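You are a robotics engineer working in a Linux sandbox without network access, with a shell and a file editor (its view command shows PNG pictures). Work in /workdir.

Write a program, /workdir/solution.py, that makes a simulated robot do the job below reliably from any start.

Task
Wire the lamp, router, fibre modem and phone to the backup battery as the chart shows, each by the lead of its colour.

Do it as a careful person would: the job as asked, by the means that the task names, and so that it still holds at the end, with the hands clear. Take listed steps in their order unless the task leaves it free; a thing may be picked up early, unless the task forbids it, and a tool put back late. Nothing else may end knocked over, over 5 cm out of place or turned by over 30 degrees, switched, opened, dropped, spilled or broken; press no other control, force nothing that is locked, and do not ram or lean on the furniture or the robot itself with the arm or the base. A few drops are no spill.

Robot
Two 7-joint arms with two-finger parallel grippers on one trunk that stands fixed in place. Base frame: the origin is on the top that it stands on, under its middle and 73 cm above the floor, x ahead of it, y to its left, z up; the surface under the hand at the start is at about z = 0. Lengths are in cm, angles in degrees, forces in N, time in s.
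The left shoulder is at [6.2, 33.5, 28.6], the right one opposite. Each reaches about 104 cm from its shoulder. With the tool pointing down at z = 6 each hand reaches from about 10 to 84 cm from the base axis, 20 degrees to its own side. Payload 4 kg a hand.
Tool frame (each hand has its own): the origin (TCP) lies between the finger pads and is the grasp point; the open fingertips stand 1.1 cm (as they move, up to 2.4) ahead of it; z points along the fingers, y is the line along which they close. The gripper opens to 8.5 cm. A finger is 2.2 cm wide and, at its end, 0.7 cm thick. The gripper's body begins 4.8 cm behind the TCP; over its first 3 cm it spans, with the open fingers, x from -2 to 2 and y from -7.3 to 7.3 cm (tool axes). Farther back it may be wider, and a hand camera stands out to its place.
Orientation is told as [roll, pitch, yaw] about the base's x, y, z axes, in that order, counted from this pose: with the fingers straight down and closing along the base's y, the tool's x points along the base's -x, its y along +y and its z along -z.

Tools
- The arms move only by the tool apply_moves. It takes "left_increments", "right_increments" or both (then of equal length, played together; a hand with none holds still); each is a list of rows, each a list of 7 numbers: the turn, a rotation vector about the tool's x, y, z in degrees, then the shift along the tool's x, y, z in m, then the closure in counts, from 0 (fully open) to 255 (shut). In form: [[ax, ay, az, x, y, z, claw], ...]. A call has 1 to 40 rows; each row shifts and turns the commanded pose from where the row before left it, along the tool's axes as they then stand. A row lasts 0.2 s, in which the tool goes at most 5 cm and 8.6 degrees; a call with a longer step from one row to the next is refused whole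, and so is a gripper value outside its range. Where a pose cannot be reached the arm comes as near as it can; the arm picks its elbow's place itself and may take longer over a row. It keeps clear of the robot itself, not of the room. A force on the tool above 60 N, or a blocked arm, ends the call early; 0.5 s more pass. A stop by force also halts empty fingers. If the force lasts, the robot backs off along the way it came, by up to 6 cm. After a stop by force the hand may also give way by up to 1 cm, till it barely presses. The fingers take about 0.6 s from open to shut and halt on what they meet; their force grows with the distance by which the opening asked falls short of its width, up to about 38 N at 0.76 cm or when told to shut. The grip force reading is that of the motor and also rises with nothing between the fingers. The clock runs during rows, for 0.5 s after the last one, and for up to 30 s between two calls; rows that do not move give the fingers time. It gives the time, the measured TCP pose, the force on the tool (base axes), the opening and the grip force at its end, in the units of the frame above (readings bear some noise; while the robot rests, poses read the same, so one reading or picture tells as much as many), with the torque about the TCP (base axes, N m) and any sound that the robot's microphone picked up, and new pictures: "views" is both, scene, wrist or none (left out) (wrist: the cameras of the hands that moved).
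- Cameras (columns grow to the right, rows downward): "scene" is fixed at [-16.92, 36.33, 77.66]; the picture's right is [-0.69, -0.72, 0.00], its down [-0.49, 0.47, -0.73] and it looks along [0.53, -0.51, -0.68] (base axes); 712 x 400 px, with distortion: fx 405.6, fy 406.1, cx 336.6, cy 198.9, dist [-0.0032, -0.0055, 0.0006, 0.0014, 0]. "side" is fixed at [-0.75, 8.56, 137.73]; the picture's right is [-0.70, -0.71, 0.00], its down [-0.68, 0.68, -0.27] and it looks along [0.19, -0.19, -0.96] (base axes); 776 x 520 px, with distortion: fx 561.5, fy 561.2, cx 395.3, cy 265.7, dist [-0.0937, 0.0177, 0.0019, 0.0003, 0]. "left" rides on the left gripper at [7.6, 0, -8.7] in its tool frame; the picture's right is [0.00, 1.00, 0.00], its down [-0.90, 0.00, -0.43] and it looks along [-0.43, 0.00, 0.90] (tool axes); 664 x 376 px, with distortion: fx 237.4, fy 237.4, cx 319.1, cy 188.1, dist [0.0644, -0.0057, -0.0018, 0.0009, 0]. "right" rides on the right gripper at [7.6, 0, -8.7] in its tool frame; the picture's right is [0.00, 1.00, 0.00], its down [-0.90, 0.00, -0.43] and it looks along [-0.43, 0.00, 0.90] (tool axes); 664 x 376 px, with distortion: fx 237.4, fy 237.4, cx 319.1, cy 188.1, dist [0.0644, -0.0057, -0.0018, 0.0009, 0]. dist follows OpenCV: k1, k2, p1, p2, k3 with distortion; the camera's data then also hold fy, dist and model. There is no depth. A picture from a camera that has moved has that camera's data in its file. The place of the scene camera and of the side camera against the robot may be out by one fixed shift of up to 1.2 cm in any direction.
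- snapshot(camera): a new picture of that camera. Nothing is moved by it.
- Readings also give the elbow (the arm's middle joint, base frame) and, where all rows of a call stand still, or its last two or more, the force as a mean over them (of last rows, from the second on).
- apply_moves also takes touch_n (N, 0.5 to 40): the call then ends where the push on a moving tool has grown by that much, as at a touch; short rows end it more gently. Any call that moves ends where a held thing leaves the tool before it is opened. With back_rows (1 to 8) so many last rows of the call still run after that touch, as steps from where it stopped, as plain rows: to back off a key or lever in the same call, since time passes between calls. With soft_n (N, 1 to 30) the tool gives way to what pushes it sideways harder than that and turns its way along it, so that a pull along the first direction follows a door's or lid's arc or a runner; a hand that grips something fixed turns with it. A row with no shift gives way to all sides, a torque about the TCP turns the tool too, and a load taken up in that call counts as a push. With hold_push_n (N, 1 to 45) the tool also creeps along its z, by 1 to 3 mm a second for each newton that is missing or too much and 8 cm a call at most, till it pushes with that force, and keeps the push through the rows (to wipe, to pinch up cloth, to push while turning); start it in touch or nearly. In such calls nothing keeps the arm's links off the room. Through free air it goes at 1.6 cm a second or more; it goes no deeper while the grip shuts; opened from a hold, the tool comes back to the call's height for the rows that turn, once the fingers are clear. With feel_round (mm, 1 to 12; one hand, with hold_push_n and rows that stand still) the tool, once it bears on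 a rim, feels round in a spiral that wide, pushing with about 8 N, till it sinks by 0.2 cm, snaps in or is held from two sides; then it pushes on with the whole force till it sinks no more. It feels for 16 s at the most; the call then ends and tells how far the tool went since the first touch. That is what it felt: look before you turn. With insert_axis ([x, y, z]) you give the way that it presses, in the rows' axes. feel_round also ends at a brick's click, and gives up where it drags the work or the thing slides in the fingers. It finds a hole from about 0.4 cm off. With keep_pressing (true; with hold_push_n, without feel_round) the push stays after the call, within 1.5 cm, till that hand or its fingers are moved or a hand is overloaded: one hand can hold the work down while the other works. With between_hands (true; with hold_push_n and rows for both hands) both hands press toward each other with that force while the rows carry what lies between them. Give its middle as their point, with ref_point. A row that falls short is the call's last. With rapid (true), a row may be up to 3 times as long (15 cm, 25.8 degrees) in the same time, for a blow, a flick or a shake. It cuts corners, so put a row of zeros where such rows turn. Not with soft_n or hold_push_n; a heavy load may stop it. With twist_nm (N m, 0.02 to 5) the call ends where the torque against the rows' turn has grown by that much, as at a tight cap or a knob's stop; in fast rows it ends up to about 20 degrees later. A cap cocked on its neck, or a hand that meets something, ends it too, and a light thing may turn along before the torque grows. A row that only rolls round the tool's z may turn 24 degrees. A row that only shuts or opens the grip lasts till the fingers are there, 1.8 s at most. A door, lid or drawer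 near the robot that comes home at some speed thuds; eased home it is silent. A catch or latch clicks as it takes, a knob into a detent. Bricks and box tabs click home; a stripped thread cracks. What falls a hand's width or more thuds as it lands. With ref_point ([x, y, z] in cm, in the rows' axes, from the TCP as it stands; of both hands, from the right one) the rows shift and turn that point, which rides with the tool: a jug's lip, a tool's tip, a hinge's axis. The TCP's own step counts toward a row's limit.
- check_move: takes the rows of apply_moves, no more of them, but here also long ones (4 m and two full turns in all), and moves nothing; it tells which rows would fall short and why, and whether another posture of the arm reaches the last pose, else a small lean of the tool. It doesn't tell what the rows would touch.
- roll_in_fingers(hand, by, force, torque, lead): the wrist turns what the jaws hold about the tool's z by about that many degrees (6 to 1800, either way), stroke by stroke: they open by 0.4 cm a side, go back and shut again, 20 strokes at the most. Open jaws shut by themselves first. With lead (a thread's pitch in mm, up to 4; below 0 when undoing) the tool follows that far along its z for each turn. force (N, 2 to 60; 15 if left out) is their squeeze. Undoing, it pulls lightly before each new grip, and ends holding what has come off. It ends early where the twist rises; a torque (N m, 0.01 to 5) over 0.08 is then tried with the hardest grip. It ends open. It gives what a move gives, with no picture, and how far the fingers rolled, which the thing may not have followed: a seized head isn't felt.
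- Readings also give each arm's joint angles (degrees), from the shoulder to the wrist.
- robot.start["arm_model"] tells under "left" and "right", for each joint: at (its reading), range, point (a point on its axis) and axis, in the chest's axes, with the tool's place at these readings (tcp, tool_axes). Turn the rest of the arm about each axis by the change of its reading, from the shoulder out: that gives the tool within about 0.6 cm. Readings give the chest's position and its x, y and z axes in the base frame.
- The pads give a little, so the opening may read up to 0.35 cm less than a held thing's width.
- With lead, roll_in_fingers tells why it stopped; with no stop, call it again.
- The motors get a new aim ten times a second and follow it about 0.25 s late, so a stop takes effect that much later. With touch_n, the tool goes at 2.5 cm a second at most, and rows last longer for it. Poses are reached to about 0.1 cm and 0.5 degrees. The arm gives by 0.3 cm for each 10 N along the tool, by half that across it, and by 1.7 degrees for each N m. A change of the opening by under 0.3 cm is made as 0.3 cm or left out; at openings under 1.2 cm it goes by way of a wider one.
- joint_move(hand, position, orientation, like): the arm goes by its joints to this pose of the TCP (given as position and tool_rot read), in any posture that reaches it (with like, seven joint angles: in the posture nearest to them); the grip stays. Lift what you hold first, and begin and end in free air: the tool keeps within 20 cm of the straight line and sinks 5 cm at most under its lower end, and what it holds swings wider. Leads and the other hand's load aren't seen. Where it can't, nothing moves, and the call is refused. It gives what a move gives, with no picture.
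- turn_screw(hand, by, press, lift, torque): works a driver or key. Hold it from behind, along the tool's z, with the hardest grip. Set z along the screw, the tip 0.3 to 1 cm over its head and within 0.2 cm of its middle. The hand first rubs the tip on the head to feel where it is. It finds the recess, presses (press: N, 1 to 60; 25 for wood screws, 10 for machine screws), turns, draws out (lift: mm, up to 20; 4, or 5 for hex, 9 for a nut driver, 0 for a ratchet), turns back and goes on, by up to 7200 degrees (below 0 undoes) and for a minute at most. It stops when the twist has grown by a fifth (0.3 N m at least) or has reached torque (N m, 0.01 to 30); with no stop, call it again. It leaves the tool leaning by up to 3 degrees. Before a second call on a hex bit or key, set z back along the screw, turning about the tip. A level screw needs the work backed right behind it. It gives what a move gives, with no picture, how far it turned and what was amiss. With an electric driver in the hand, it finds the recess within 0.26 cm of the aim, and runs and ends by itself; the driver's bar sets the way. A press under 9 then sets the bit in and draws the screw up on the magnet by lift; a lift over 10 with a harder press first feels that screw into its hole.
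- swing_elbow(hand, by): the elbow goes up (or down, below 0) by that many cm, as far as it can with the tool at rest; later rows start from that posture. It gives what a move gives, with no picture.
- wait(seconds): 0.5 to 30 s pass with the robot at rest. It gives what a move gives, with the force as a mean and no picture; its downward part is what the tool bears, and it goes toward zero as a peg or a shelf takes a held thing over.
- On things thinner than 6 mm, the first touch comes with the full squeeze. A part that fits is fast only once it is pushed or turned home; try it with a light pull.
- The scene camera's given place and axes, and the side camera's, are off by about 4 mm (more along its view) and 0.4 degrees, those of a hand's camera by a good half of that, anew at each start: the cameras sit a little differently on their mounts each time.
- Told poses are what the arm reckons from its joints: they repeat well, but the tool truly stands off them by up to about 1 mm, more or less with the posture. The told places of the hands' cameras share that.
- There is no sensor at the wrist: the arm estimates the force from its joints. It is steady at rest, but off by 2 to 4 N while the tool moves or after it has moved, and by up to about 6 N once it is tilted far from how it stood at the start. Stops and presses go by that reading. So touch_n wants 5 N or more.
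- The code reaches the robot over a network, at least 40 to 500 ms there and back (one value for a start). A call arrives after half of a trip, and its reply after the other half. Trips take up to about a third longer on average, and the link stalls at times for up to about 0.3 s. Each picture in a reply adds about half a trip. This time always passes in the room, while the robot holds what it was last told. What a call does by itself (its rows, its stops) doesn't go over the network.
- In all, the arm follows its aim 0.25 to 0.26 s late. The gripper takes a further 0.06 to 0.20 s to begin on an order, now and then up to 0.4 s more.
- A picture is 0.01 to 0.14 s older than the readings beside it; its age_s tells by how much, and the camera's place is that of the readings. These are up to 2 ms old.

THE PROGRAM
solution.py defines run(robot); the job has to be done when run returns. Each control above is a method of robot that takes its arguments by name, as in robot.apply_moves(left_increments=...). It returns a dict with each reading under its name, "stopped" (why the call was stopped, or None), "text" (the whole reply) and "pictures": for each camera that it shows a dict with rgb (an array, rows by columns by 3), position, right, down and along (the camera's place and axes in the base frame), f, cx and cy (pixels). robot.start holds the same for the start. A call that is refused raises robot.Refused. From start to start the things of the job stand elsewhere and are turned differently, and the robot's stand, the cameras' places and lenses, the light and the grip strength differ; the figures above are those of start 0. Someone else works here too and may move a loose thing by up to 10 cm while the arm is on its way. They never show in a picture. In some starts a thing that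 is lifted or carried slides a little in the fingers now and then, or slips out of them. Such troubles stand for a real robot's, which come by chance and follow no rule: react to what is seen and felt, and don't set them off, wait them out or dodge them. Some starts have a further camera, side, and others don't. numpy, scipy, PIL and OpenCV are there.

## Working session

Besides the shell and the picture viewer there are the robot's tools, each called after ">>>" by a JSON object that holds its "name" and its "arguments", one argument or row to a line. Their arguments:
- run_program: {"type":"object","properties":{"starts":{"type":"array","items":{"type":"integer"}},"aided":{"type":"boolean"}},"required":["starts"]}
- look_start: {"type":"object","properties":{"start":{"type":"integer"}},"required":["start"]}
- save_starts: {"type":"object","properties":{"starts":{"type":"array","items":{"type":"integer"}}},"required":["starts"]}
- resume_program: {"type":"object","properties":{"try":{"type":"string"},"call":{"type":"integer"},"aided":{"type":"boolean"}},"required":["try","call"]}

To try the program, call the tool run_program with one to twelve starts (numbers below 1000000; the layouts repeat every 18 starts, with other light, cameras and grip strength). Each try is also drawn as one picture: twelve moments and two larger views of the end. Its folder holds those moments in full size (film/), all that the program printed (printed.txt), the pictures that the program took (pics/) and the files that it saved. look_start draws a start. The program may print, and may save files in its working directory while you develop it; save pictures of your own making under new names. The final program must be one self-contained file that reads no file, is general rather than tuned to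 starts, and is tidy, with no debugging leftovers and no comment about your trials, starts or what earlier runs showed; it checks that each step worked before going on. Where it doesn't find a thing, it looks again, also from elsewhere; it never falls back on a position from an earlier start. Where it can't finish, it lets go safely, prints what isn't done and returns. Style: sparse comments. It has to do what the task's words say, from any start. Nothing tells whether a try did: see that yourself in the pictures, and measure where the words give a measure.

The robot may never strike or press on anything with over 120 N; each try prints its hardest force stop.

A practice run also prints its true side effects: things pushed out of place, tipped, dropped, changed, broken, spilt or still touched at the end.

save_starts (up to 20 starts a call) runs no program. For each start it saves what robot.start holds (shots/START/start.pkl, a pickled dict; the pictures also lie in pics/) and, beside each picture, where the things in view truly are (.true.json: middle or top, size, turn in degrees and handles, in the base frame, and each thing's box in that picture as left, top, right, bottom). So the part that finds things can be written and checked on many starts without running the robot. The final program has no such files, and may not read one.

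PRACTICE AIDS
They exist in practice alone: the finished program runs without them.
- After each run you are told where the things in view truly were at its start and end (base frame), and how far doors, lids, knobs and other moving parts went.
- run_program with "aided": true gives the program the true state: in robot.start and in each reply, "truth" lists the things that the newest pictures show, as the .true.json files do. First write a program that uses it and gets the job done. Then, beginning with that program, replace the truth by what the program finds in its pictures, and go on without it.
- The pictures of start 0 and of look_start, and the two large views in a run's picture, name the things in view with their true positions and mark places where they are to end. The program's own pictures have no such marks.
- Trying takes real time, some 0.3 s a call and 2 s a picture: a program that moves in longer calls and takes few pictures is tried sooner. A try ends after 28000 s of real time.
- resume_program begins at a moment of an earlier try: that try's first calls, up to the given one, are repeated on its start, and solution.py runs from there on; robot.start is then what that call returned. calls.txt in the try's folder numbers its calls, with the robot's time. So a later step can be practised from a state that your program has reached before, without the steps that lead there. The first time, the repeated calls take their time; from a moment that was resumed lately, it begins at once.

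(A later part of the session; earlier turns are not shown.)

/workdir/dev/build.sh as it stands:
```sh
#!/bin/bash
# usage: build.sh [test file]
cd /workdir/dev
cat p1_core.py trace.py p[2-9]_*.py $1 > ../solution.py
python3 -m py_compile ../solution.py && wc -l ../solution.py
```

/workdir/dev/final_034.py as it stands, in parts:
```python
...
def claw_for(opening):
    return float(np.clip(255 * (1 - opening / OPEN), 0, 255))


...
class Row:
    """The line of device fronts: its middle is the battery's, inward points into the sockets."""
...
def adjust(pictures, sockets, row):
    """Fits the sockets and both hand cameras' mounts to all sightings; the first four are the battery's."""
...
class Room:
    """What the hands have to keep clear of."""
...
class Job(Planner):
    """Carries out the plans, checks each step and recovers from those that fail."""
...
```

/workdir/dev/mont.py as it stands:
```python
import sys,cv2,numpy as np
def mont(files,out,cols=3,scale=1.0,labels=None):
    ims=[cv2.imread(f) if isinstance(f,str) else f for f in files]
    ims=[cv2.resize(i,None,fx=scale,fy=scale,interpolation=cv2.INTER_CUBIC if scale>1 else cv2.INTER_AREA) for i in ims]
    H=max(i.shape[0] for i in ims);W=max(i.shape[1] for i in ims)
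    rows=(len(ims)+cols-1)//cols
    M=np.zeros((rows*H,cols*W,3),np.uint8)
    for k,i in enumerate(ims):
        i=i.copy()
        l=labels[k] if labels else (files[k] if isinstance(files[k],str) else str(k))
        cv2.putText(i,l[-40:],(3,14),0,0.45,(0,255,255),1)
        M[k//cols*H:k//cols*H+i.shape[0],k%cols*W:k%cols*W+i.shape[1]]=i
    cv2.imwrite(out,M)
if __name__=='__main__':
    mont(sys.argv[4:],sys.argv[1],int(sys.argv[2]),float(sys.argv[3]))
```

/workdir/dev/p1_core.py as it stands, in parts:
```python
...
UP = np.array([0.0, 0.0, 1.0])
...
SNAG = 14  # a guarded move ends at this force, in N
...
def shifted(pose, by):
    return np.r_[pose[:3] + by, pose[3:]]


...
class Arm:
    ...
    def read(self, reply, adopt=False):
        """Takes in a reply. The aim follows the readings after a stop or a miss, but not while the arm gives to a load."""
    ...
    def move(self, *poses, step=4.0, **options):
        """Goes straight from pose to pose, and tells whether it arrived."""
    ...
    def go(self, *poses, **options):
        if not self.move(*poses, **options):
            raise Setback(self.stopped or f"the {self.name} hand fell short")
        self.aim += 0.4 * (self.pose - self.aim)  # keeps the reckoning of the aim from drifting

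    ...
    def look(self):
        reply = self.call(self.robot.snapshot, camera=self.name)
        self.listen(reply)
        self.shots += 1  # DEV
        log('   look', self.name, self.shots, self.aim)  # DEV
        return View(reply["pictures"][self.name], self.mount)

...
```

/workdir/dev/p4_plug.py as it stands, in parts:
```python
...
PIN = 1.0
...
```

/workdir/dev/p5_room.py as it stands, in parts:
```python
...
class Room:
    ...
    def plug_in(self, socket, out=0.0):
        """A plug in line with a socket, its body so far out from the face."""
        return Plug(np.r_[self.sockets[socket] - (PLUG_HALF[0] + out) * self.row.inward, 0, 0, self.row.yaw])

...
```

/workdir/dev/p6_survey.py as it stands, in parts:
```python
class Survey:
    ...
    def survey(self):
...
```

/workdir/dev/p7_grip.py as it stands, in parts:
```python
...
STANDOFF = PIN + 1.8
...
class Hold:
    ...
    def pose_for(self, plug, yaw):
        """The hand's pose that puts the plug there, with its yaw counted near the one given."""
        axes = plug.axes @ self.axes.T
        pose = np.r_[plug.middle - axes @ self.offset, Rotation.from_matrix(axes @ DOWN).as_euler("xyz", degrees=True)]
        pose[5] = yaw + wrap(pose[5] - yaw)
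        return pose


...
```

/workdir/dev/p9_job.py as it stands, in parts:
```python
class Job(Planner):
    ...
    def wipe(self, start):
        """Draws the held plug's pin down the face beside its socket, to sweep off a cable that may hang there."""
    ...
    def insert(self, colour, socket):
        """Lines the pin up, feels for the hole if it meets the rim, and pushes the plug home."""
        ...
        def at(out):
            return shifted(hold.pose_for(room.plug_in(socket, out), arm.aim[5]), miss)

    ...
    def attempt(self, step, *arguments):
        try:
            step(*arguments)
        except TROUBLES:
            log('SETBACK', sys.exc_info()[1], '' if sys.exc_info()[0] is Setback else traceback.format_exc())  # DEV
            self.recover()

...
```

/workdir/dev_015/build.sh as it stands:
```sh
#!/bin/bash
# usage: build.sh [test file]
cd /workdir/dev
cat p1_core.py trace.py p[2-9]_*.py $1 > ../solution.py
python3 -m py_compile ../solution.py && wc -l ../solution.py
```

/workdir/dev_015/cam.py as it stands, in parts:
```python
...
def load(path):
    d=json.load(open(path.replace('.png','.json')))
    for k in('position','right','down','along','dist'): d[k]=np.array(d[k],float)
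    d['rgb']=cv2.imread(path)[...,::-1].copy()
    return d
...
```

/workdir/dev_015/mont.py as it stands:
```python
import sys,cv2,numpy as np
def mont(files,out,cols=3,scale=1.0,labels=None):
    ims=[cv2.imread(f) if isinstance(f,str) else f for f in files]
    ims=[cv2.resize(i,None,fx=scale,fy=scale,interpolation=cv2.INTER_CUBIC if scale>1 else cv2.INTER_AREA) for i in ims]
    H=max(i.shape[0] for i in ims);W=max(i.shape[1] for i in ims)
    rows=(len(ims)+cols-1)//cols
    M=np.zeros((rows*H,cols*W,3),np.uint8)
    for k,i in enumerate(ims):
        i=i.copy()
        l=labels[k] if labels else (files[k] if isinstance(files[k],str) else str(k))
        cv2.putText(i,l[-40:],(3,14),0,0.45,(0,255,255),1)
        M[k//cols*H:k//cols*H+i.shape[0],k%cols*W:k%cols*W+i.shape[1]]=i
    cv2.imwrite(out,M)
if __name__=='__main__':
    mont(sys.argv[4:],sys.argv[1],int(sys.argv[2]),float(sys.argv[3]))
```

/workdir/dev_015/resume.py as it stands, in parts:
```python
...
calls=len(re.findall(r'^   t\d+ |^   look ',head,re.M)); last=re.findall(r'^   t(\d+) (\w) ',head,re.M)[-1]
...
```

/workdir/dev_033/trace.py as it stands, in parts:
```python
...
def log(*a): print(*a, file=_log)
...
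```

```bash
cd /workdir; grep -c "would not go home" runs/0[23]*_start*/log.txt | grep -v ":0"; grep -n -B1 "look" runs/031_start99/log.txt | sed -n 1,6p | cut -c1-150; cat dev/blk.py; cat dev/resume.py | head -40; cat dev/t_resume.py | head -40
```

```text
runs/023_start59/log.txt:1
runs/025_start36/log.txt:1
runs/031_start72/log.txt:2
runs/031_start90/log.txt:1
runs/031_start99/log.txt:5
runs/032_start56/log.txt:1
runs/032_start67/log.txt:1
runs/032_start99/log.txt:1
2-   t4 l play [30.00 2.00 22.00|0 -20 -15] err [0.03 -0.03 0.05|0.1 -0.2 -0.2] F [-1.3 0.0 -0.4] w8.52 q[43 10 -24 118 30 44 109]  
3:   look left 1 [ 30.01   1.99  22.02   0.04 -20.08 -15.08]
4-   t6 l play [30.00 -12.00 22.00|0 -20 10] err [-0.05 0.00 -0.04|0.1 -0.1 -0.1] F [-1.1 1.0 0.7] w8.52 q[64 31 -16 87 31 66 79]  
5:   look left 2 [ 29.98 -12.    21.98   0.04 -20.04   9.96]
--
7-   t9 l play [38.65 -1.32 13.00|0 -20 -27] err [-0.04 0.04 -0.04|-0.1 0.0 0.1] F [-2.1 -0.4 1.2] w8.52 q[36 27 -21 116 43 27 116]  
import sys,re
run=sys.argv[1]
B=open(f'/workdir/runs/{run}/log.txt').read().split('\nROUND')[1:]
for a in sys.argv[2:]:
    i,*r=a.split(':'); lines=[l for l in B[int(i)].split('\n') if l and not l.startswith(('   fits','plugs','CONNECT'))]
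    if r: lines=lines[slice(*[int(x) if x else None for x in r])]
    print('-- round',i)
    for l in lines:
        l=re.sub(r' q\[.*?\]| ?.stops so far.*?N., ?|\[.stops so far.*?N.\]|\(the readings.*|\(\w+ hand\): the force on the tool|changed by as much as was asked.*','',l)
        l=re.sub(r'err \[-?0.0\d -?0.[01]\d -?0.[01]\d\|.*?\]','',l).replace("{'touch_n': ",'t').replace('}','').replace('stopped in row','STOP').replace(' play','').replace('0.0, ','0,')
        if l.startswith('   look'): l=l[:18]
        print(l.strip()[:170])
"""resume.py run round seated -> builds solution.py that carries on from that round; prints the call number"""
import sys,re,pickle,subprocess
run,rnd,seated=sys.argv[1],int(sys.argv[2]),sys.argv[3]
L=open(f'/workdir/runs/{run}/log.txt').read()
n=int(run.split('start')[1])
st=pickle.load(open(f'/workdir/shots/{n%18}/start.pkl','rb'))
sockets=re.findall(r'sockets (\[.*\]) yaw (\S+)',L)[-1]; mounts=re.findall(r'mounts (\[.*\])',L)[-1]
head='\nROUND'.join(L.split('\nROUND')[:rnd+1])
calls=len(re.findall(r'^   t\d+ |^   look ',head,re.M)); last=re.findall(r'^   t(\d+) (\w) ',head,re.M)[-1]
open('/workdir/dev/t_resume.py','w').write(f'''

def _survey(self):
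    sockets = np.array({sockets[0]})
    self.room = Room(Row(sockets[:4].mean(0), {sockets[1]}), sockets, self.arms)
    self.left.mount, self.right.mount = np.array({mounts})
    self.room.seated = set(map(int, "{seated}".strip("-")))
    self.arm = self.{'left' if last[1]=='l' else 'right'}
    for arm in self.arms:
        arm.claw = claw_for(arm.width)
    log('mounts {mounts}'); log('sockets {sockets[0]} yaw {sockets[1]}')
    return {{'yellow':(3,4),'red':(1,5),'blue':(0,6),'green':(2,7)}}
Job.survey = _survey
_run = run
def run(robot):
    for k, v in { {k:st[k] for k in ('arm_model','chest axes','chest position')} }.items():
        robot.start.setdefault(k, v)
    _run(robot)
''')
subprocess.run(['bash','/workdir/dev/build.sh','t_resume.py'])
print('call',calls,'t',last)
print(''.join(l[:90]+'\n' for l in open(f'/workdir/runs/{run}/calls.txt').read().split('\n')[calls-2:calls+1]))


def _survey(self):
    sockets = np.array([[41.4, -5.11, 3.5], [41.38, -10.09, 3.5], [41.37, -15.07, 3.51], [41.36, -20.05, 3.5], [41.45, 24.38, 3.5], [41.41, 8.9, 3.5], [41.36, -33.53, 3.5], [41.38, -48.48, 3.5]])
    self.room = Room(Row(sockets[:4].mean(0), -0.06550840745884434), sockets, self.arms)
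    self.left.mount, self.right.mount = np.array([[-0.0, -0.27, 0.07, 0.09, 0.38, -0.14], [-0.09, 0.17, 0.04, -0.15, 0.1, -0.24]])
    self.room.seated = set(map(int, "03472".strip("-")))
    self.arm = self.left
    for arm in self.arms:
        arm.claw = claw_for(arm.width)
    log('mounts [[-0.0, -0.27, 0.07, 0.09, 0.38, -0.14], [-0.09, 0.17, 0.04, -0.15, 0.1, -0.24]]'); log('sockets [[41.4, -5.11, 3.5], [41.38, -10.09, 3.5], [41.37, -15.07, 3.51], [41.36, -20.05, 3.5], [41.45, 24.38, 3.5], [41.41, 8.9, 3.5], [41.36, -33.53, 3.5], [41.38, -48.48, 3.5]] yaw -0.06550840745884434')
    return {'yellow':(3,4),'red':(1,5),'blue':(0,6),'green':(2,7)}
Job.survey = _survey
_run = run
def run(robot):
    for k, v in {'arm_model': {'left': {'at': [18.19, 36.33, -23.53, 58.25, 13.69, 87.8, 141.95], 'range': [[-175.0, 175.0], [-126.0, 126.0], [-175.0, 175.0], [2.0, 145.0], [-175.0, 175.0], [-117.0, 117.0], [-175.0, 175.0]], 'point': [[6.0, 33.0, -12.83], [6.17, 33.51, 0.0], [18.21, 30.23, 16.95], [29.67, 25.84, 34.05], [45.7, 12.52, 33.41], [54.03, 5.98, 33.0], [54.02, 5.96, 16.26]], 'axis': [[0.0, 0.0, -1.0], [0.3121, 0.95, 0.0], [0.5629, -0.1849, 0.8056], [0.5917, 0.7707, -0.2365], [0.787, -0.6158, -0.0381], [0.6162, 0.7876, 0.0], [0.0002, -0.0002, -1.0]], 'slides': [False, False, False, False, False, False, False], 'tcp': [54.02, 5.96, 2.05], 'tool_axes': [[-1.0, 0.0, -0.0002], [0.0, 1.0, -0.0002], [0.0002, -0.0002, -1.0]]}, 'right': {'at': [18.05, 19.93, 57.49, 76.58, -16.73, 92.28, -142.87], 'range': [[-175.0, 175.0], [-126.0, 126.0], [-175.0, 175.0], [2.0, 145.0], [-175.0, 175.0], [-117.0, 117.0], [-175.0, 175.0]], 'point': [[6.0, -33.0, -12.83], [6.17, -33.51, 0.0], [13.18, -31.9, 19.78], [20.37, -29.19, 39.38], [37.35, -41.28, 40.03], [45.8, -47.66, 40.45], [45.82, -47.64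, 23.7]], 'axis': [[0.0, 0.0, 1.0], [-0.3098, 0.9508, 0.0], [-0.3241, -0.1056, -0.9401], [0.5873, 0.7566, -0.2875], [-0.7966, 0.6032, -0.04], [0.6037, 0.7972, 0.0002], [-0.0003, 0.0, 1.0]], 'slides': [False, False, False, False, False, False, False], 'tcp': [45.82, -47.64, 9.5], 'tool_axes': [[-1.0, 0.0001, -0.0003], [0.0001, 1.0, 0.0], [0.0003, 0.0, -1.0]]}}, 'chest axes': [[1.0, 0.0, 0.0], [0.0, 1.0, 0.0], [0.0, 0.0, 1.0]], 'chest position': [0.0, -0.0, 28.59]}.items():
        robot.start.setdefault(k, v)
    _run(robot)
```

```bash
cd /workdir; python3 - <<'E'
import sys,re,glob,json; sys.path.insert(0,'dev')
from mont import mont
import cv2,numpy as np
ims=[];labs=[]
for run in ['023_start59','025_start36','031_start72','031_start90','031_start99','032_start56','032_start67','032_start99']:
    L=open(f'runs/{run}/log.txt').read().split('\n')
    pics=sorted(glob.glob(f'runs/{run}/pics/*.png')); pics=[p for p in pics if not p.split('/')[-1].startswith('000')]
    n=-1;last=None;inh=None
    for i,l in enumerate(L):
        if l.startswith('   look'): n+=1
        if l.startswith('inhand'): inh=n
        if l.startswith('INSPECT'): inh=None
        if 'would not go home' in l and inh is not None and 'SETBACK' in l:
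            ims.append(cv2.imread(pics[inh])[90:300,170:470]); labs.append(run+' '+pics[inh].split('/')[-1]); inh=None
mont(ims,'view/jams.png',4,1.25,labs); print(labs)
E
```

```text
['023_start59 270_left.png', '025_start36 385_right.png', '031_start72 160_left.png', '031_start72 555_right.png', '031_start90 278_right.png', '031_start99 644_right.png', '031_start99 680_right.png', '031_start99 722_right.png', '031_start99 762_right.png', '031_start99 804_right.png', '032_start56 469_right.png', '032_start67 330_left.png', '032_start99 373_right.png']
```

View /workdir/view/jams.png

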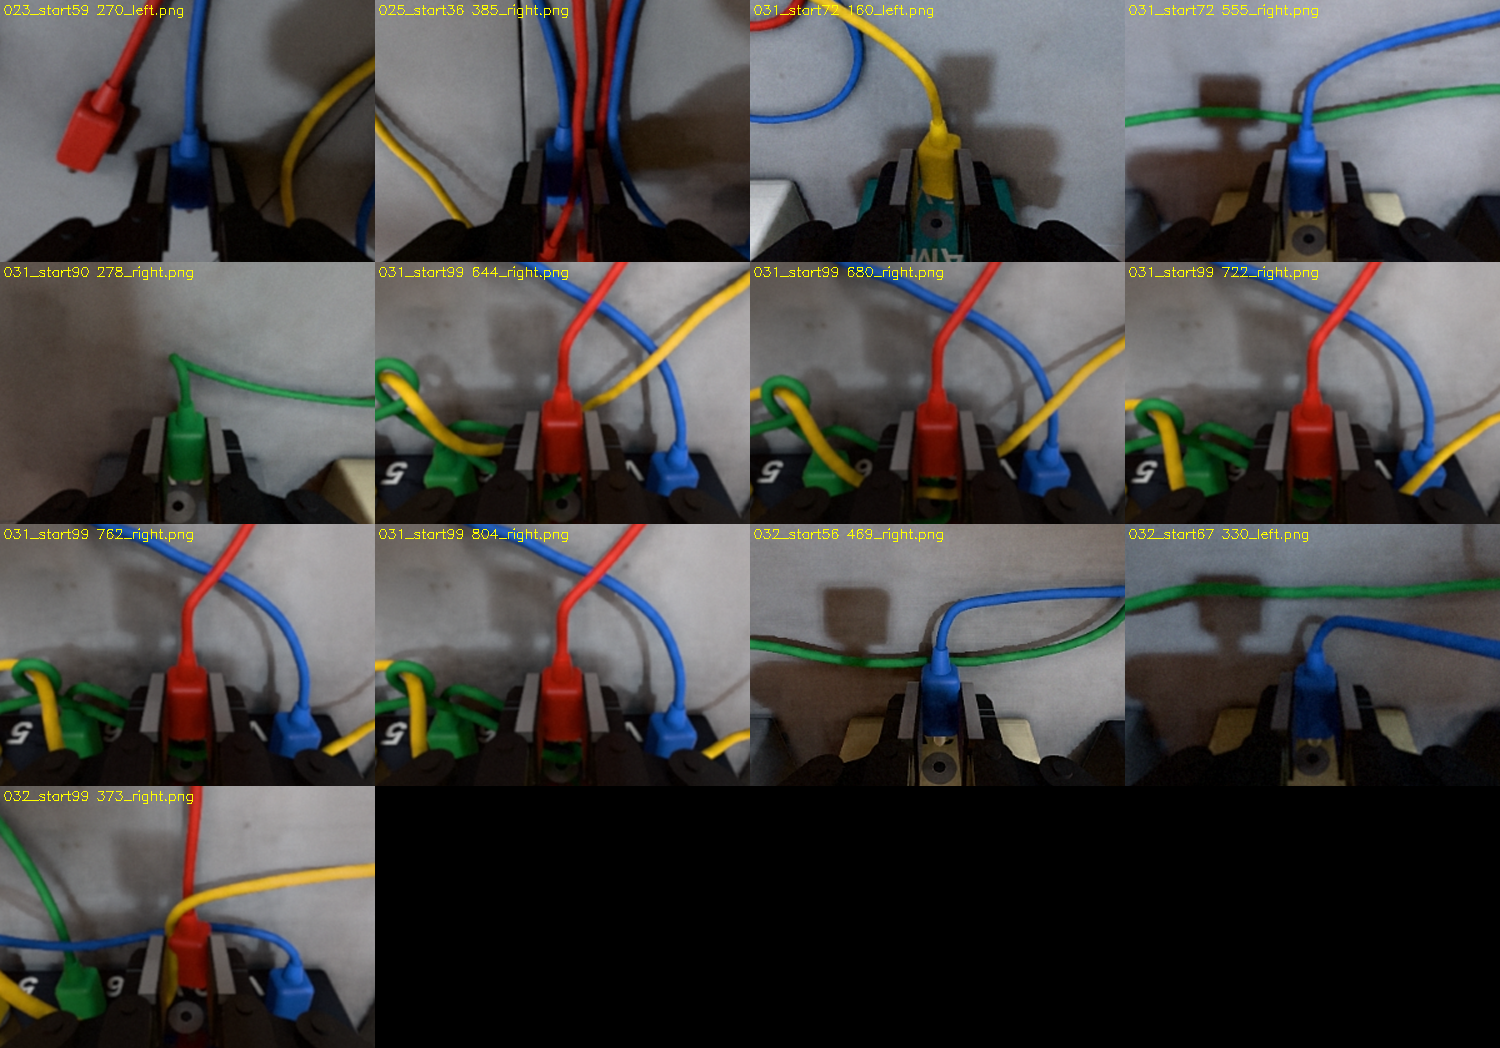

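```bash
cd /workdir; sed -n 108,192p dev/p9_job.py; grep -n "STANDOFF" dev/p*.py | cut -c1-150; cat dev/final.py
```

```text
            if (arm.reaches(pose) and self.tethered(self.plan_in_hand.colour, [pose])
                    and self.room.clearance([pose], 2.8) > 0.4 and arm.chain.ease(arm.joints[None], path)[0] > 0.1):
                if not arm.move(*path[:-1], touch_n=SNAG):
                    arm.move(self.outward(shifted(arm.aim, 4 * arm.pull()), 6.5), touch_n=SNAG)
                    pose = raised(arm.aim, pose[2])
                return self.lay_down(pose)
        self.lay_down(raised(back, TIP + 0.3))

    def stands_out(self, colour, socket):
        """How far a plug stands out of its socket: infinite if it is not there, not a number if that can't be seen."""
        view, home = self.arm.look(), self.room.plug_in(socket)
        body = home.place([[[x, y, 0] for x in (-1.2, -0.8, -0.4) for y in (-0.5, 0, 0.5)]])
        own, hidden_part = view.sample(view.deep_tints[colour], body).mean(), foreign(view, colour, body).mean()
        out = overhang(view, colour, home, -1)
        log('seated', [round(float(out), 2)], f'f{own:.2f}')  # DEV
        if own < 0.6 * (1 - hidden_part):
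            return np.inf
        return min(out, 0.8) if out > -0.35 else np.nan

    def push_home(self, colour, socket, forces=PUSHES):
        """Pushes the held plug until it snaps in. One that has never snapped is drawn out again."""
        arm, inward = self.arm, self.room.row.inward
        for force in forces:
            arm.press(inward, force)
            log('pushed', force, [round(float((self.hold.plug_at(arm.pose).middle - self.room.plug_in(socket).middle) @ inward), 2)], "snap" in arm.heard)  # DEV
            if "snap" in arm.heard:
                self.room.seated.add(socket)
                self.laid.pop(colour, None)
                break
        if socket not in self.room.seated:
            self.jammed.add(socket)
            arm.move(shifted(arm.aim, -STANDOFF * inward), step=0.3, touch_n=40)
            raise Setback(f"the {colour} plug would not go home")
        self.let_go()

    def wipe(self, start):
        """Draws the held plug's pin down the face beside its socket, to sweep off a cable that may hang there."""
        arm, row = self.arm, self.room.row
        top = shifted(start, 2.5 * UP + 0.9 * row.along)
        arm.go(top, touch_n=SNAG)
        arm.move(shifted(top, (STANDOFF - PIN + 0.35) * row.inward), step=0.2, touch_n=6)
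        arm.move(shifted(arm.aim, -4.7 * UP), step=0.5, touch_n=10)
        arm.go(shifted(arm.aim, -1.5 * row.inward), start, touch_n=SNAG)

    def insert(self, colour, socket):
        """Lines the pin up, feels for the hole if it meets the rim, and pushes the plug home."""
        arm, hold, room, inward = self.arm, self.hold, self.room, self.room.row.inward
        miss = np.zeros(3)

        def at(out):
            return shifted(hold.pose_for(room.plug_in(socket, out), arm.aim[5]), miss)

        def gap():
            return (room.plug_in(socket).middle - hold.plug_at(arm.pose).middle) @ inward

        def pin_off():
            off = hold.plug_at(arm.pose).place([PLUG_HALF[0] + PIN / 2, 0, 0]) - room.sockets[socket]
            return off - inward * (off @ inward)

        arm.go(at(STANDOFF), touch_n=SNAG)
        view, plug = arm.look(), hold.plug_at(arm.pose)
        log('inhand', np.array([sideways(view, colour, plug), overhang(view, colour, plug, 1), overhang(view, colour, plug, -1), boot_shows(view, colour, plug, 0)]))  # DEV
        if arm.width < 1.0 or not pin_ahead(view, colour, plug) or abs(overhang(view, colour, plug, -1)) > 0.45:
            raise Setback(f"the {colour} plug slid in the fingers")
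        hold.offset[1] = np.clip(sideways(view, colour, plug), -0.25, 0.25)
        if socket in self.jammed:
            self.wipe(at(STANDOFF))
        arm.go(at(PIN + 0.5), touch_n=SNAG)
        self.unchecked.add(socket)
        miss -= 0.4 * pin_off()
        arm.move(at(PIN + 0.3), at(-0.1), step=0.2, touch_n=6)
        log('touch', pin_off() - gap() * inward)  # DEV
        if (rim := gap()) > 0.75:
            arm.play([arm.aim] * 2, hold_push_n=10, feel_round=5, insert_axis=(inward @ axes_of(arm.aim)).tolist())
            log('felt', pin_off() - gap() * inward)  # DEV
            if gap() > np.clip(rim - 0.2, 0.75, 0.9):
                arm.move(at(STANDOFF), touch_n=30)
                raise Setback(f"the {colour} plug missed its socket")
            miss = pin_off()
            arm.move(at(gap()))
        self.push_home(colour, socket)
        if self.stands_out(colour, socket) < HOME:
            self.unchecked.discard(socket)

    def carry_out(self, plan):
dev/p7_grip.py:2:STANDOFF = PIN + 1.8
dev/p8_plan.py:114:        goal = self.room.plug_in(socket, STANDOFF)
dev/p8_plan.py:144:                if way := self.carrier(colour, plug, style, self.room.plug_in(socket, STANDOFF)):
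dev/p9_job.py:139:            arm.move(shifted(arm.aim, -STANDOFF * inward), step=0.3, touch_n=40)
dev/p9_job.py:148:        arm.move(shifted(top, (STANDOFF - PIN + 0.35) * row.inward), step=0.2, touch_n=6)
dev/p9_job.py:167:        arm.go(at(STANDOFF), touch_n=SNAG)
dev/p9_job.py:174:            self.wipe(at(STANDOFF))
dev/p9_job.py:184:                arm.move(at(STANDOFF), touch_n=30)
import glob,re,ast,collections,py_compile
text=''.join(open(f).read() for f in sorted(glob.glob('/workdir/dev/p[0-9]_*.py')))
lines=[l for l in text.split('\n') if not l.endswith('# DEV')]
text='\n'.join(lines).rstrip('\n')+'\n'
text=re.sub(r'\n{3,}(?= )','\n\n',text)
text=re.sub(r'\n{4,}','\n\n\n',text)
open('/workdir/solution.py','w').write(text)
py_compile.compile('/workdir/solution.py',doraise=True)
tree=ast.parse(text)
loads=collections.Counter(n.id for n in ast.walk(tree) if isinstance(n,ast.Name) and isinstance(n.ctx,ast.Load))
attrs=collections.Counter(n.attr for n in ast.walk(tree) if isinstance(n,ast.Attribute) and isinstance(n.ctx,ast.Load))
import builtins
defined=set(dir(builtins))
for n in ast.walk(tree):
    if isinstance(n,(ast.FunctionDef,ast.ClassDef)):
        defined.add(n.name)
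        if not loads[n.name] and not attrs[n.name] and not n.name.startswith('__') and n.name!='run': print('unused def',n.name)
    if isinstance(n,ast.Name) and isinstance(n.ctx,ast.Store):
        defined.add(n.id)
    if isinstance(n,ast.arg): defined.add(n.arg)
    if isinstance(n,ast.ExceptHandler) and n.name: defined.add(n.name)
    if isinstance(n,ast.alias):
        defined.add(n.asname or n.name)
        if not loads[n.asname or n.name]: print('unused import',n.name)
    if isinstance(n,ast.Attribute) and isinstance(n.ctx,ast.Store) and not attrs[n.attr]: print('unused attr',n.attr)
print('undefined',set(loads)-defined)
for n in tree.body:
    if isinstance(n,ast.Assign):
        for t in ast.walk(n.targets[0]):
            if isinstance(t,ast.Name) and not loads[t.id]: print('unused global',t.id)
for f in ast.walk(tree):
    if isinstance(f,ast.FunctionDef):
        ld={n.id for n in ast.walk(f) if isinstance(n,ast.Name) and isinstance(n.ctx,ast.Load)}
        st={n.id for n in ast.walk(f) if isinstance(n,ast.Name) and isinstance(n.ctx,ast.Store)}|{a.arg for a in f.args.args}
        if st-ld-{'_','self'}: print('unused in',f.name,st-ld-{'_','self'})
print(len(text.split('\n')),'lines; longest',max(map(len,text.split('\n'))),'; over 130:',sum(len(l)>130 for l in text.split('\n')))
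print('leftovers',re.findall(r'.*(?:\blog\(|trace|DEV|open\(|pickle|truth|\btime\b).*',text))
```

```bash
cd /workdir; cp -r dev dev_034; python3 - <<'E'
p='dev/p9_job.py'; s=open(p).read()
old=s[s.index("    def wipe(self, start):"):s.index("    def insert(self")]
new='''    def wipe(self, start):
        """Draws the held plug's pin down the face beside its socket, to sweep off a cable that may hang there."""
        arm, row = self.arm, self.room.row
        arm.go(shifted(start, 0.9 * row.along), touch_n=SNAG)
        arm.move(shifted(arm.aim, (STANDOFF - PIN + 0.35) * row.inward), step=0.2, touch_n=6)
        arm.move(shifted(arm.aim, -(APPROACH + 2.2) * UP), step=0.5, touch_n=10)
        arm.go(shifted(arm.aim, -0.6 * row.inward), touch_n=SNAG)

'''
s=s.replace(old,new)
s=s.replace('''        """Lines the pin up, feels for the hole if it meets the rim, and pushes the plug home."""
''','''        """Lines the pin up, feels for the hole if it meets the rim, and pushes the plug home.

        It comes down close to the face, so that a cable across the way ends up under the plug and not ahead of it."""
''')
s=s.replace('''        def at(out):
            return shifted(hold.pose_for(room.plug_in(socket, out), arm.aim[5]), miss)
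''','''        def at(out, above=0.0):
            return shifted(hold.pose_for(room.plug_in(socket, out), arm.aim[5]), miss + above * UP)
''')
s=s.replace('''        arm.go(at(STANDOFF), touch_n=SNAG)
        view, plug''','''        arm.go(at(STANDOFF, APPROACH), touch_n=SNAG)
        view, plug''')
s=s.replace('''            self.wipe(at(STANDOFF))
        arm.go(at(PIN + 0.5), touch_n=SNAG)
''','''            self.wipe(at(STANDOFF, APPROACH))
        else:
            arm.go(at(PIN + 0.5, APPROACH), touch_n=SNAG)
        arm.go(at(PIN + 0.5), step=1.0, touch_n=SNAG)
''')
open(p,'w').write(s)
p='dev/p7_grip.py'; s=open(p).read()
s=s.replace("STANDOFF = PIN + 1.8\n","STANDOFF = PIN + 1.8\nAPPROACH = 2.5  # above the socket, and above a cable that lies across seated plugs\n")
open(p,'w').write(s)
E
cat dev/offline.py | head -30; grep -n snapshot runs/034_start108/calls.txt | awk '{print $1}' | cut -d: -f1 | tr '\n' ' '; ls runs/034_start108/pics/*.png | grep -v 000_ | xargs -n1 basename | cut -c1-3 | tr '\n' ' '
```

```text
exec(open('/workdir/dev/lib.py').read())
def log(*a): pass
class Fake:
    class Refused(Exception): pass
    def __init__(s,n): s.start=pickle.load(open(f'/workdir/shots/{n}/start.pkl','rb'))
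WIRING={'yellow':(3,4),'red':(1,5),'blue':(0,6),'green':(2,7)}
def job_for(n,sockets,table,seated=()):
    j=Job(Fake(n%18)); sockets=np.array(sockets); j.room=Room(Row(sockets[:4].mean(0),0.0),sockets,j.arms); j.wiring=WIRING; j.table=table; j.room.seated=set(seated)
    j.plugs={c:find_plugs(j.table,c,j.room)[:len(j.open_ends(c))] for c in COLOURS if j.open_ends(c)}; j.map=LeadMap(j.table,j.room); return j
def job_at(run,i,seated=()):
    L=open(f'/workdir/runs/{run}/log.txt').read()
    return job_for(int(run.split('start')[1]),eval(re.findall(r'sockets (\[.*\]) yaw',L)[-1]),looks(run,i)[:2],seated)
def show(j,c,stuck=0):
    t=time.time()
    try:
        p=j.plan(c)
        if p is None: return 'none'
        return f'{p.colour[0]}{p.socket} {p.kind} at{p.plug.middle[:2].round()} to{p.route[-1][:3].round()} {p.arm.name[0]} d{j.before(p.plug):.1f} y{p.plug.yaw:.0f} l{p.style.lean}b{p.style.bank}{"^"*(p.style.floor>0.3)} {time.time()-t:.1f}s'
    except Setback as e: return str(e)
3 5 7 9 11 15 19 21 25 28 33 39 42 45 48 50 52 56 58 61 65 69 75 79 81 85 87 91 95 103 109 111 113 115 118 122 126 143 147 149 151 153 156 160 164 177 181 183 187 189 192 196 200 206 212 214 218 220 223 227 231 237 241 243 245 247 250 254 258 264 267 269 273 275 278 282 286 292 296 298 302 304 307 311 320 322 326 328 331 335 339 355 359 361 363 365 368 372 376 388 393 402 413 422 431 440 449 460 004 006 009 011 014 019 025 027 033 037 044 053 057 060 065 068 070 075 077 081 086 091 098 103 105 110 112 117 122 131 139 141 143 145 149 153 158 177 182 184 186 188 191 196 200 215 219 222 226 228 232 236 241 247 254 256 260 262 265 269 274 281 285 287 289 291 295 299 303 309 313 315 319 321 324 328 333 339 343 345 350 352 355 359 368 370 375 377 380 384 388 405 409 411 413 415 419 423 427 440 445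 454 466 475 485 494 503 515 
```

```bash
cd /workdir; cat > dev/resume2.py <<'E'
"""resume2.py run pic seated arm: like resume.py for a run without a log; pic is the number of the picture to go on from"""
import sys,re,pickle,subprocess,glob,json
import numpy as np, cv2
sys.path.insert(0,'/workdir/dev')
import final_034 as S
run,pic,seated,arm,x,y0=sys.argv[1],int(sys.argv[2]),sys.argv[3],sys.argv[4],float(sys.argv[5]),float(sys.argv[6])
n=int(run.split('start')[1])
st=pickle.load(open(f'/workdir/shots/{n%18}/start.pkl','rb'))
files=[f for f in sorted(glob.glob(f'/workdir/runs/{run}/pics/*.png')) if '/000_' not in f]
snaps=[int(l.split()[0]) for l in open(f'/workdir/runs/{run}/calls.txt') if 'snapshot' in l]
pictures={'left':[],'right':[]}
for f in files[:14]:
    d=json.load(open(f[:-3]+'json')); d['rgb']=cv2.imread(f)[...,::-1].copy(); pictures[f[:-4].split('_')[-1]].append(d)
sockets=np.array([[x,y0+y,3.5] for y in (0,-5,-10,-15,29.5,14,-28.5,-43.5)])
mounts,sockets,counts=S.adjust(pictures,sockets,S.Row(sockets[:4].mean(0),0.0))
yaw=-np.degrees(np.arctan(np.polyfit(sockets[:,1],sockets[:,0],1)[0]))
print(sockets.round(2),counts,yaw)
open('/workdir/dev/t_resume.py','w').write(f'''

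def _survey(self):
    sockets = np.array({sockets.round(3).tolist()})
    self.room = Room(Row(sockets[:4].mean(0), {yaw}), sockets, self.arms)
    self.left.mount, self.right.mount = np.array({[m.round(3).tolist() for m in mounts.values()]})
    self.room.seated = set(map(int, "{seated}".strip("-")))
    self.arm = self.{arm}
    for arm in self.arms:
        arm.claw = claw_for(arm.width)
    return {{'yellow':(3,4),'red':(1,5),'blue':(0,6),'green':(2,7)}}
Job.survey = _survey
_run = run
def run(robot):
    for k, v in { {k:st[k] for k in ('arm_model','chest axes','chest position')} }.items():
        robot.start.setdefault(k, v)
    _run(robot)
''')
subprocess.run(['bash','/workdir/dev/build.sh','t_resume.py'])
print('call',snaps[[int(f.split('/')[-1][:3]) for f in files].index(pic)])
E
python3 dev/resume2.py 034_start108 281 03457 left 41.5 -5
```

```text
1693 ../solution.py
[[ 41.53  -4.94   3.5 ]
 [ 41.54  -9.94   3.5 ]
 [ 41.55 -14.95   3.5 ]
 [ 41.57 -19.96   3.49]
 [ 41.49  24.57   3.5 ]
 [ 41.51   9.07   3.5 ]
 [ 41.54 -33.47   3.5 ]
 [ 41.55 -48.5    3.5 ]] [8 8 7 8 3 7 6 3] 0.05141861685221428
call 237
```

>>> {"name": "resume_program", "arguments": {
  "try": "034_start108",
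  "call": 237
}}

```text
start 108: the program ran to its end; ended at 1211 s after 231 calls; force stops 0; side effects: none; picture: runs/035_start108/film.png
truly, at the start (base frame, cm): yellow lead middle [24.5, -41.9, 0.4]; yellow plug middle [30.6, -25.7, 0.8], turned -118.0 degrees; yellow plug middle [34.7, -29.6, 0.8], turned -106.0 degrees; red lead middle [29.3, 6.4, 0.3]; red plug middle [27.3, -10.1, 0.8], turned 94.0 degrees; red plug middle [32.5, -10.0, 0.8], turned 84.0 degrees; blue lead middle [35.7, 12.7, 0.3]; blue plug middle [31.0, -2.9, 0.8], turned -147.0 degrees; blue plug middle [36.1, -3.9, 0.8], turned 68.0 degrees; green lead middle [24.2, -33.9, 0.3]; green plug middle [14.6, -20.1, 0.8], turned 146.0 degrees; green plug middle [19.3, -18.0, 0.8], turned 171.0 degrees
truly, at the end (base frame, cm): yellow lead middle [38.3, -1.7, 3.9]; yellow plug middle [40.0, 24.4, 3.5], turned 90.0 degrees; yellow plug middle [39.9, -20.0, 3.4], turned -7.0 degrees; red lead middle [30.9, -6.0, 2.1]; red plug middle [39.7, -10.0, 3.6], turned 2.0 degrees; red plug middle [40.0, 9.0, 3.5], turned 151.0 degrees; blue lead middle [25.4, -19.7, 1.8]; blue plug middle [40.0, -33.5, 3.5], turned 144.0 degrees; blue plug middle [39.9, -5.0, 3.4], turned 156.0 degrees; green lead middle [35.8, -28.0, 3.1]; green plug middle [39.7, -15.0, 3.6], turned -149.0 degrees; green plug middle [40.0, -48.5, 3.5], turned -32.0 degrees
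All four leads are plugged in.
```

```bash
cd /workdir; grep -v -E "^   (t[0-9]|fits|look)|^plugs|^high|^low" runs/035_start108/log.txt | cut -c1-160; python3 - <<'E'
import sys,re,glob,json; sys.path.insert(0,'dev')
from mont import mont
import cv2
run='035_start108'
L=open(f'runs/{run}/log.txt').read().split('\n')
pics=[p for p in sorted(glob.glob(f'runs/{run}/pics/*.png')) if '/000_' not in p]
nl=sum(l.startswith('   look') for l in L); print(len(pics),nl); pics=pics[-nl:]
n=-1;ims=[];labs=[]
for l in L:
    if l.startswith('   look'): n+=1
    if l.startswith(('inhand','seated')): ims.append(cv2.imread(pics[n])[40:290,130:510]); labs.append(pics[n].split('/')[-1]+l[:16])
mont(ims[:12],'view/a108.png',4,1.0,labs)
E
```

```text
ROUND
CONNECT green 9
plan direct left Plug([14.02, -22.87, 0.8, 0.0, 0.0, 149.99] f0.97 s0.01) (11, 20, 0, 0.2, 0.1, 2.6) 0.2s socket 2
gripped [-0.27 -0.29  1.  ]
inhand [-0.01 -0.13 -0.05  1.  ]
touch [-0.7   0.14  0.08]
pushed 28 [-0.3] True
seated [0.27] f1.00
ROUND
CONNECT blue 9
plan direct right Plug([30.98, -3.06, 0.8, 0.0, 0.0, -81.34] f0.98 s0.01) (8, 0, 0, 0.2, 0.1, 3.4) 0.1s socket 6
gripped [ 0.03 -0.09  1.  ]
inhand [-0.07 -0.05   nan  1.  ]
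touch [-0.69 -0.08 -0.  ]
pushed 28 [0.0] True
seated [-0.17] f1.00
ROUND
CONNECT red 9
plan direct right Plug([27.22, -6.6, 0.8, 0.0, 0.0, -82.22] f0.83 s0.00) (11, 0, 0, 0.2, 0.55, 3.4) 0.1s socket 1
gripped [ 0.01 -0.09  1.  ]
inhand [ 0.21  0.23 -0.05  1.  ]
touch [-0.93  0.17 -0.  ]
felt [-0.6   0.19  0.04]
pushed 28 [-0.41] False
pushed 40 [-0.22] True
seated [0.05] f1.00
INSPECT green 7
SETBACK stopped in row 7 (right hand): the force on the tool changed by as much as was asked; the commanded pose now lies on the row's line, as far along as the
SETBACK shake off
shake -15.97695735695919 1
INSPECT blue 6
seated [-0.13] f1.00
pushed 28 [0.01] False
INSPECT yellow 3
seated [0.09] f0.75
pushed 28 [0.43] False
INSPECT green 2
seated [0.27] f1.00
pushed 28 [-0.17] False
INSPECT red 1
seated [0.13] f1.00
pushed 28 [-0.13] False
INSPECT blue 0
seated [nan] f1.00
SETBACK a finger met something beside the blue plug 
INSPECT red 5
seated [nan] f1.00
pushed 28 [0.05] False
INSPECT yellow 4
seated [0.05] f1.00
pushed 28 [-0.03] False
INSPECT yellow 4
seated [0.07] f1.00
pushed 28 [-0.05] False
INSPECT red 5
seated [nan] f1.00
pushed 28 [0.01] False
INSPECT blue 0
seated [0.37] f1.00
SETBACK a finger met something beside the blue plug 
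INSPECT red 1
seated [0.13] f1.00
pushed 28 [-0.14] False
INSPECT green 2
seated [0.19] f1.00
pushed 28 [-0.15] False
INSPECT yellow 3
seated [0.19] f0.66
pushed 28 [0.0] False
INSPECT blue 6
seated [-0.13] f1.00
pushed 28 [0.02] False
INSPECT green 7
seated [0.03] f1.00
pushed 28 [-0.01] False
40 39
```

View /workdir/view/a108.png

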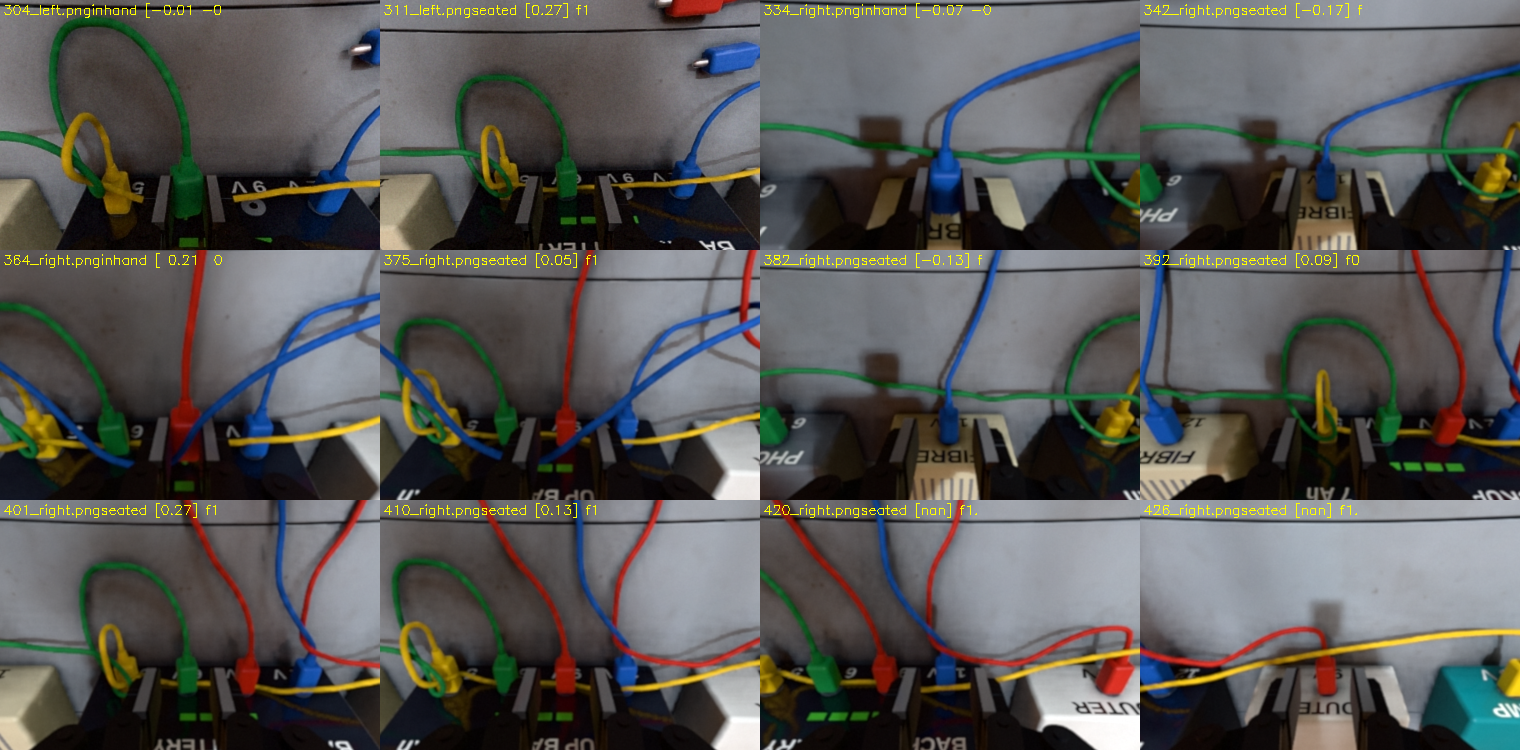

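```bash
cd /workdir; python3 - <<'E'
import sys; sys.path.insert(0,'dev')
from mont import mont
import cv2
P='runs/034_start108/pics/'
fs=['103_right','139_right','219_right','254_right','285_left','287_left']
ims=[cv2.imread(P+f+'.png')[20:290,80:600] for f in fs]
mont(ims,'view/a108.png',2,1.45,fs)
E
```

```text
(no output)
```

View /workdir/view/a108.png

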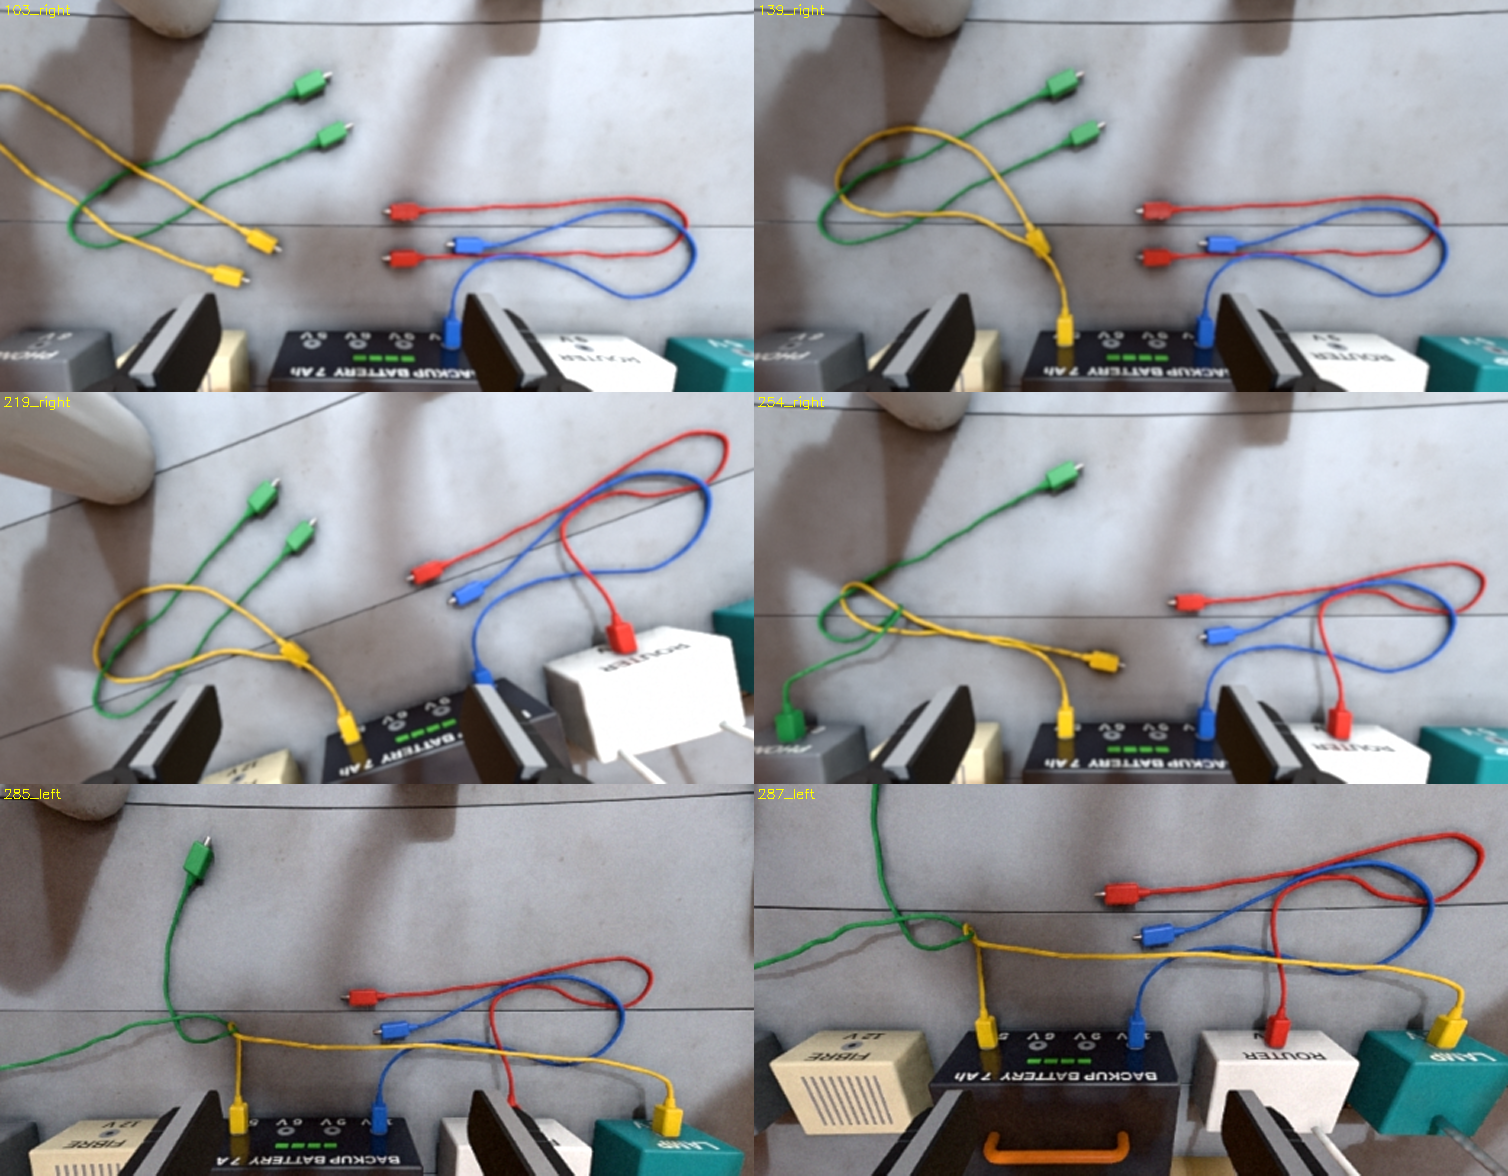

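```bash
cd /workdir; cp dev/t_resume.py dev/t_r108.py; cat >> dev/t_r108.py <<'E'
def _work(self):
    self.wiring = self.survey()
    self.jammed = {2}
    self.attempt(self.connect_next)
Job.work = _work
_wipe = Job.wipe
def _w(self, start):
    _wipe(self, start)
    self.arm.look(); log('inhand wiped')
Job.wipe = _w
E
bash dev/build.sh t_r108.py
cat > dev/seq.py <<'E'
import sys,re,glob,json; sys.path.insert(0,'/workdir/dev')
from mont import mont
import cv2
run=sys.argv[1]; a=int(sys.argv[2]) if len(sys.argv)>2 else 0; b=int(sys.argv[3]) if len(sys.argv)>3 else 12
L=open(f'/workdir/runs/{run}/log.txt').read().split('\n')
pics=[p for p in sorted(glob.glob(f'/workdir/runs/{run}/pics/*.png')) if '/000_' not in p]
nl=sum(l.startswith('   look') for l in L); pics=pics[-nl:]
n=-1;ims=[];labs=[]
for l in L:
    if l.startswith('   look'): n+=1
    if l.startswith(('inhand','seated')): ims.append(cv2.imread(pics[n])[40:290,130:510]); labs.append(pics[n].split('/')[-1]+l[:16])
k=len(ims[a:b]); mont(ims[a:b],'/workdir/view/seq.png',min(4,k),1.0 if k>3 else 1.3,labs[a:b])
E
```

```text
1703 ../solution.py
```

>>> {"name": "resume_program", "arguments": {
  "try": "034_start108",
  "call": 237
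}}

```text
start 108: the program ran to its end; ended at 744 s after 39 calls; force stops 0; side effects: none; picture: runs/036_start108/film.png
truly, at the start (base frame, cm): yellow lead middle [24.5, -41.9, 0.4]; yellow plug middle [30.6, -25.7, 0.8], turned -118.0 degrees; yellow plug middle [34.7, -29.6, 0.8], turned -106.0 degrees; red lead middle [29.3, 6.4, 0.3]; red plug middle [27.3, -10.1, 0.8], turned 94.0 degrees; red plug middle [32.5, -10.0, 0.8], turned 84.0 degrees; blue lead middle [35.7, 12.7, 0.3]; blue plug middle [31.0, -2.9, 0.8], turned -147.0 degrees; blue plug middle [36.1, -3.9, 0.8], turned 68.0 degrees; green lead middle [24.2, -33.9, 0.3]; green plug middle [14.6, -20.1, 0.8], turned 146.0 degrees; green plug middle [19.3, -18.0, 0.8], turned 171.0 degrees
truly, at the end (base frame, cm): yellow lead middle [37.6, -1.4, 3.8]; yellow plug middle [40.0, 24.4, 3.5], turned -87.0 degrees; yellow plug middle [40.0, -20.0, 3.5], turned 5.0 degrees; red lead middle [27.4, 11.4, 0.7]; red plug middle [27.3, -6.6, 0.8], turned 96.0 degrees; red plug middle [39.9, 9.0, 3.4], turned 167.0 degrees; blue lead middle [30.9, 9.0, 0.8]; blue plug middle [30.9, -3.1, 0.8], turned -102.0 degrees; blue plug middle [40.0, -5.0, 3.5], turned 106.0 degrees; green lead middle [35.0, -28.0, 3.5]; green plug middle [39.8, -15.0, 3.7], turned 158.0 degrees; green plug middle [40.0, -48.4, 3.5], turned -90.0 degrees
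Not done: the red lead is not plugged into the battery; the blue lead is not plugged into its device
```

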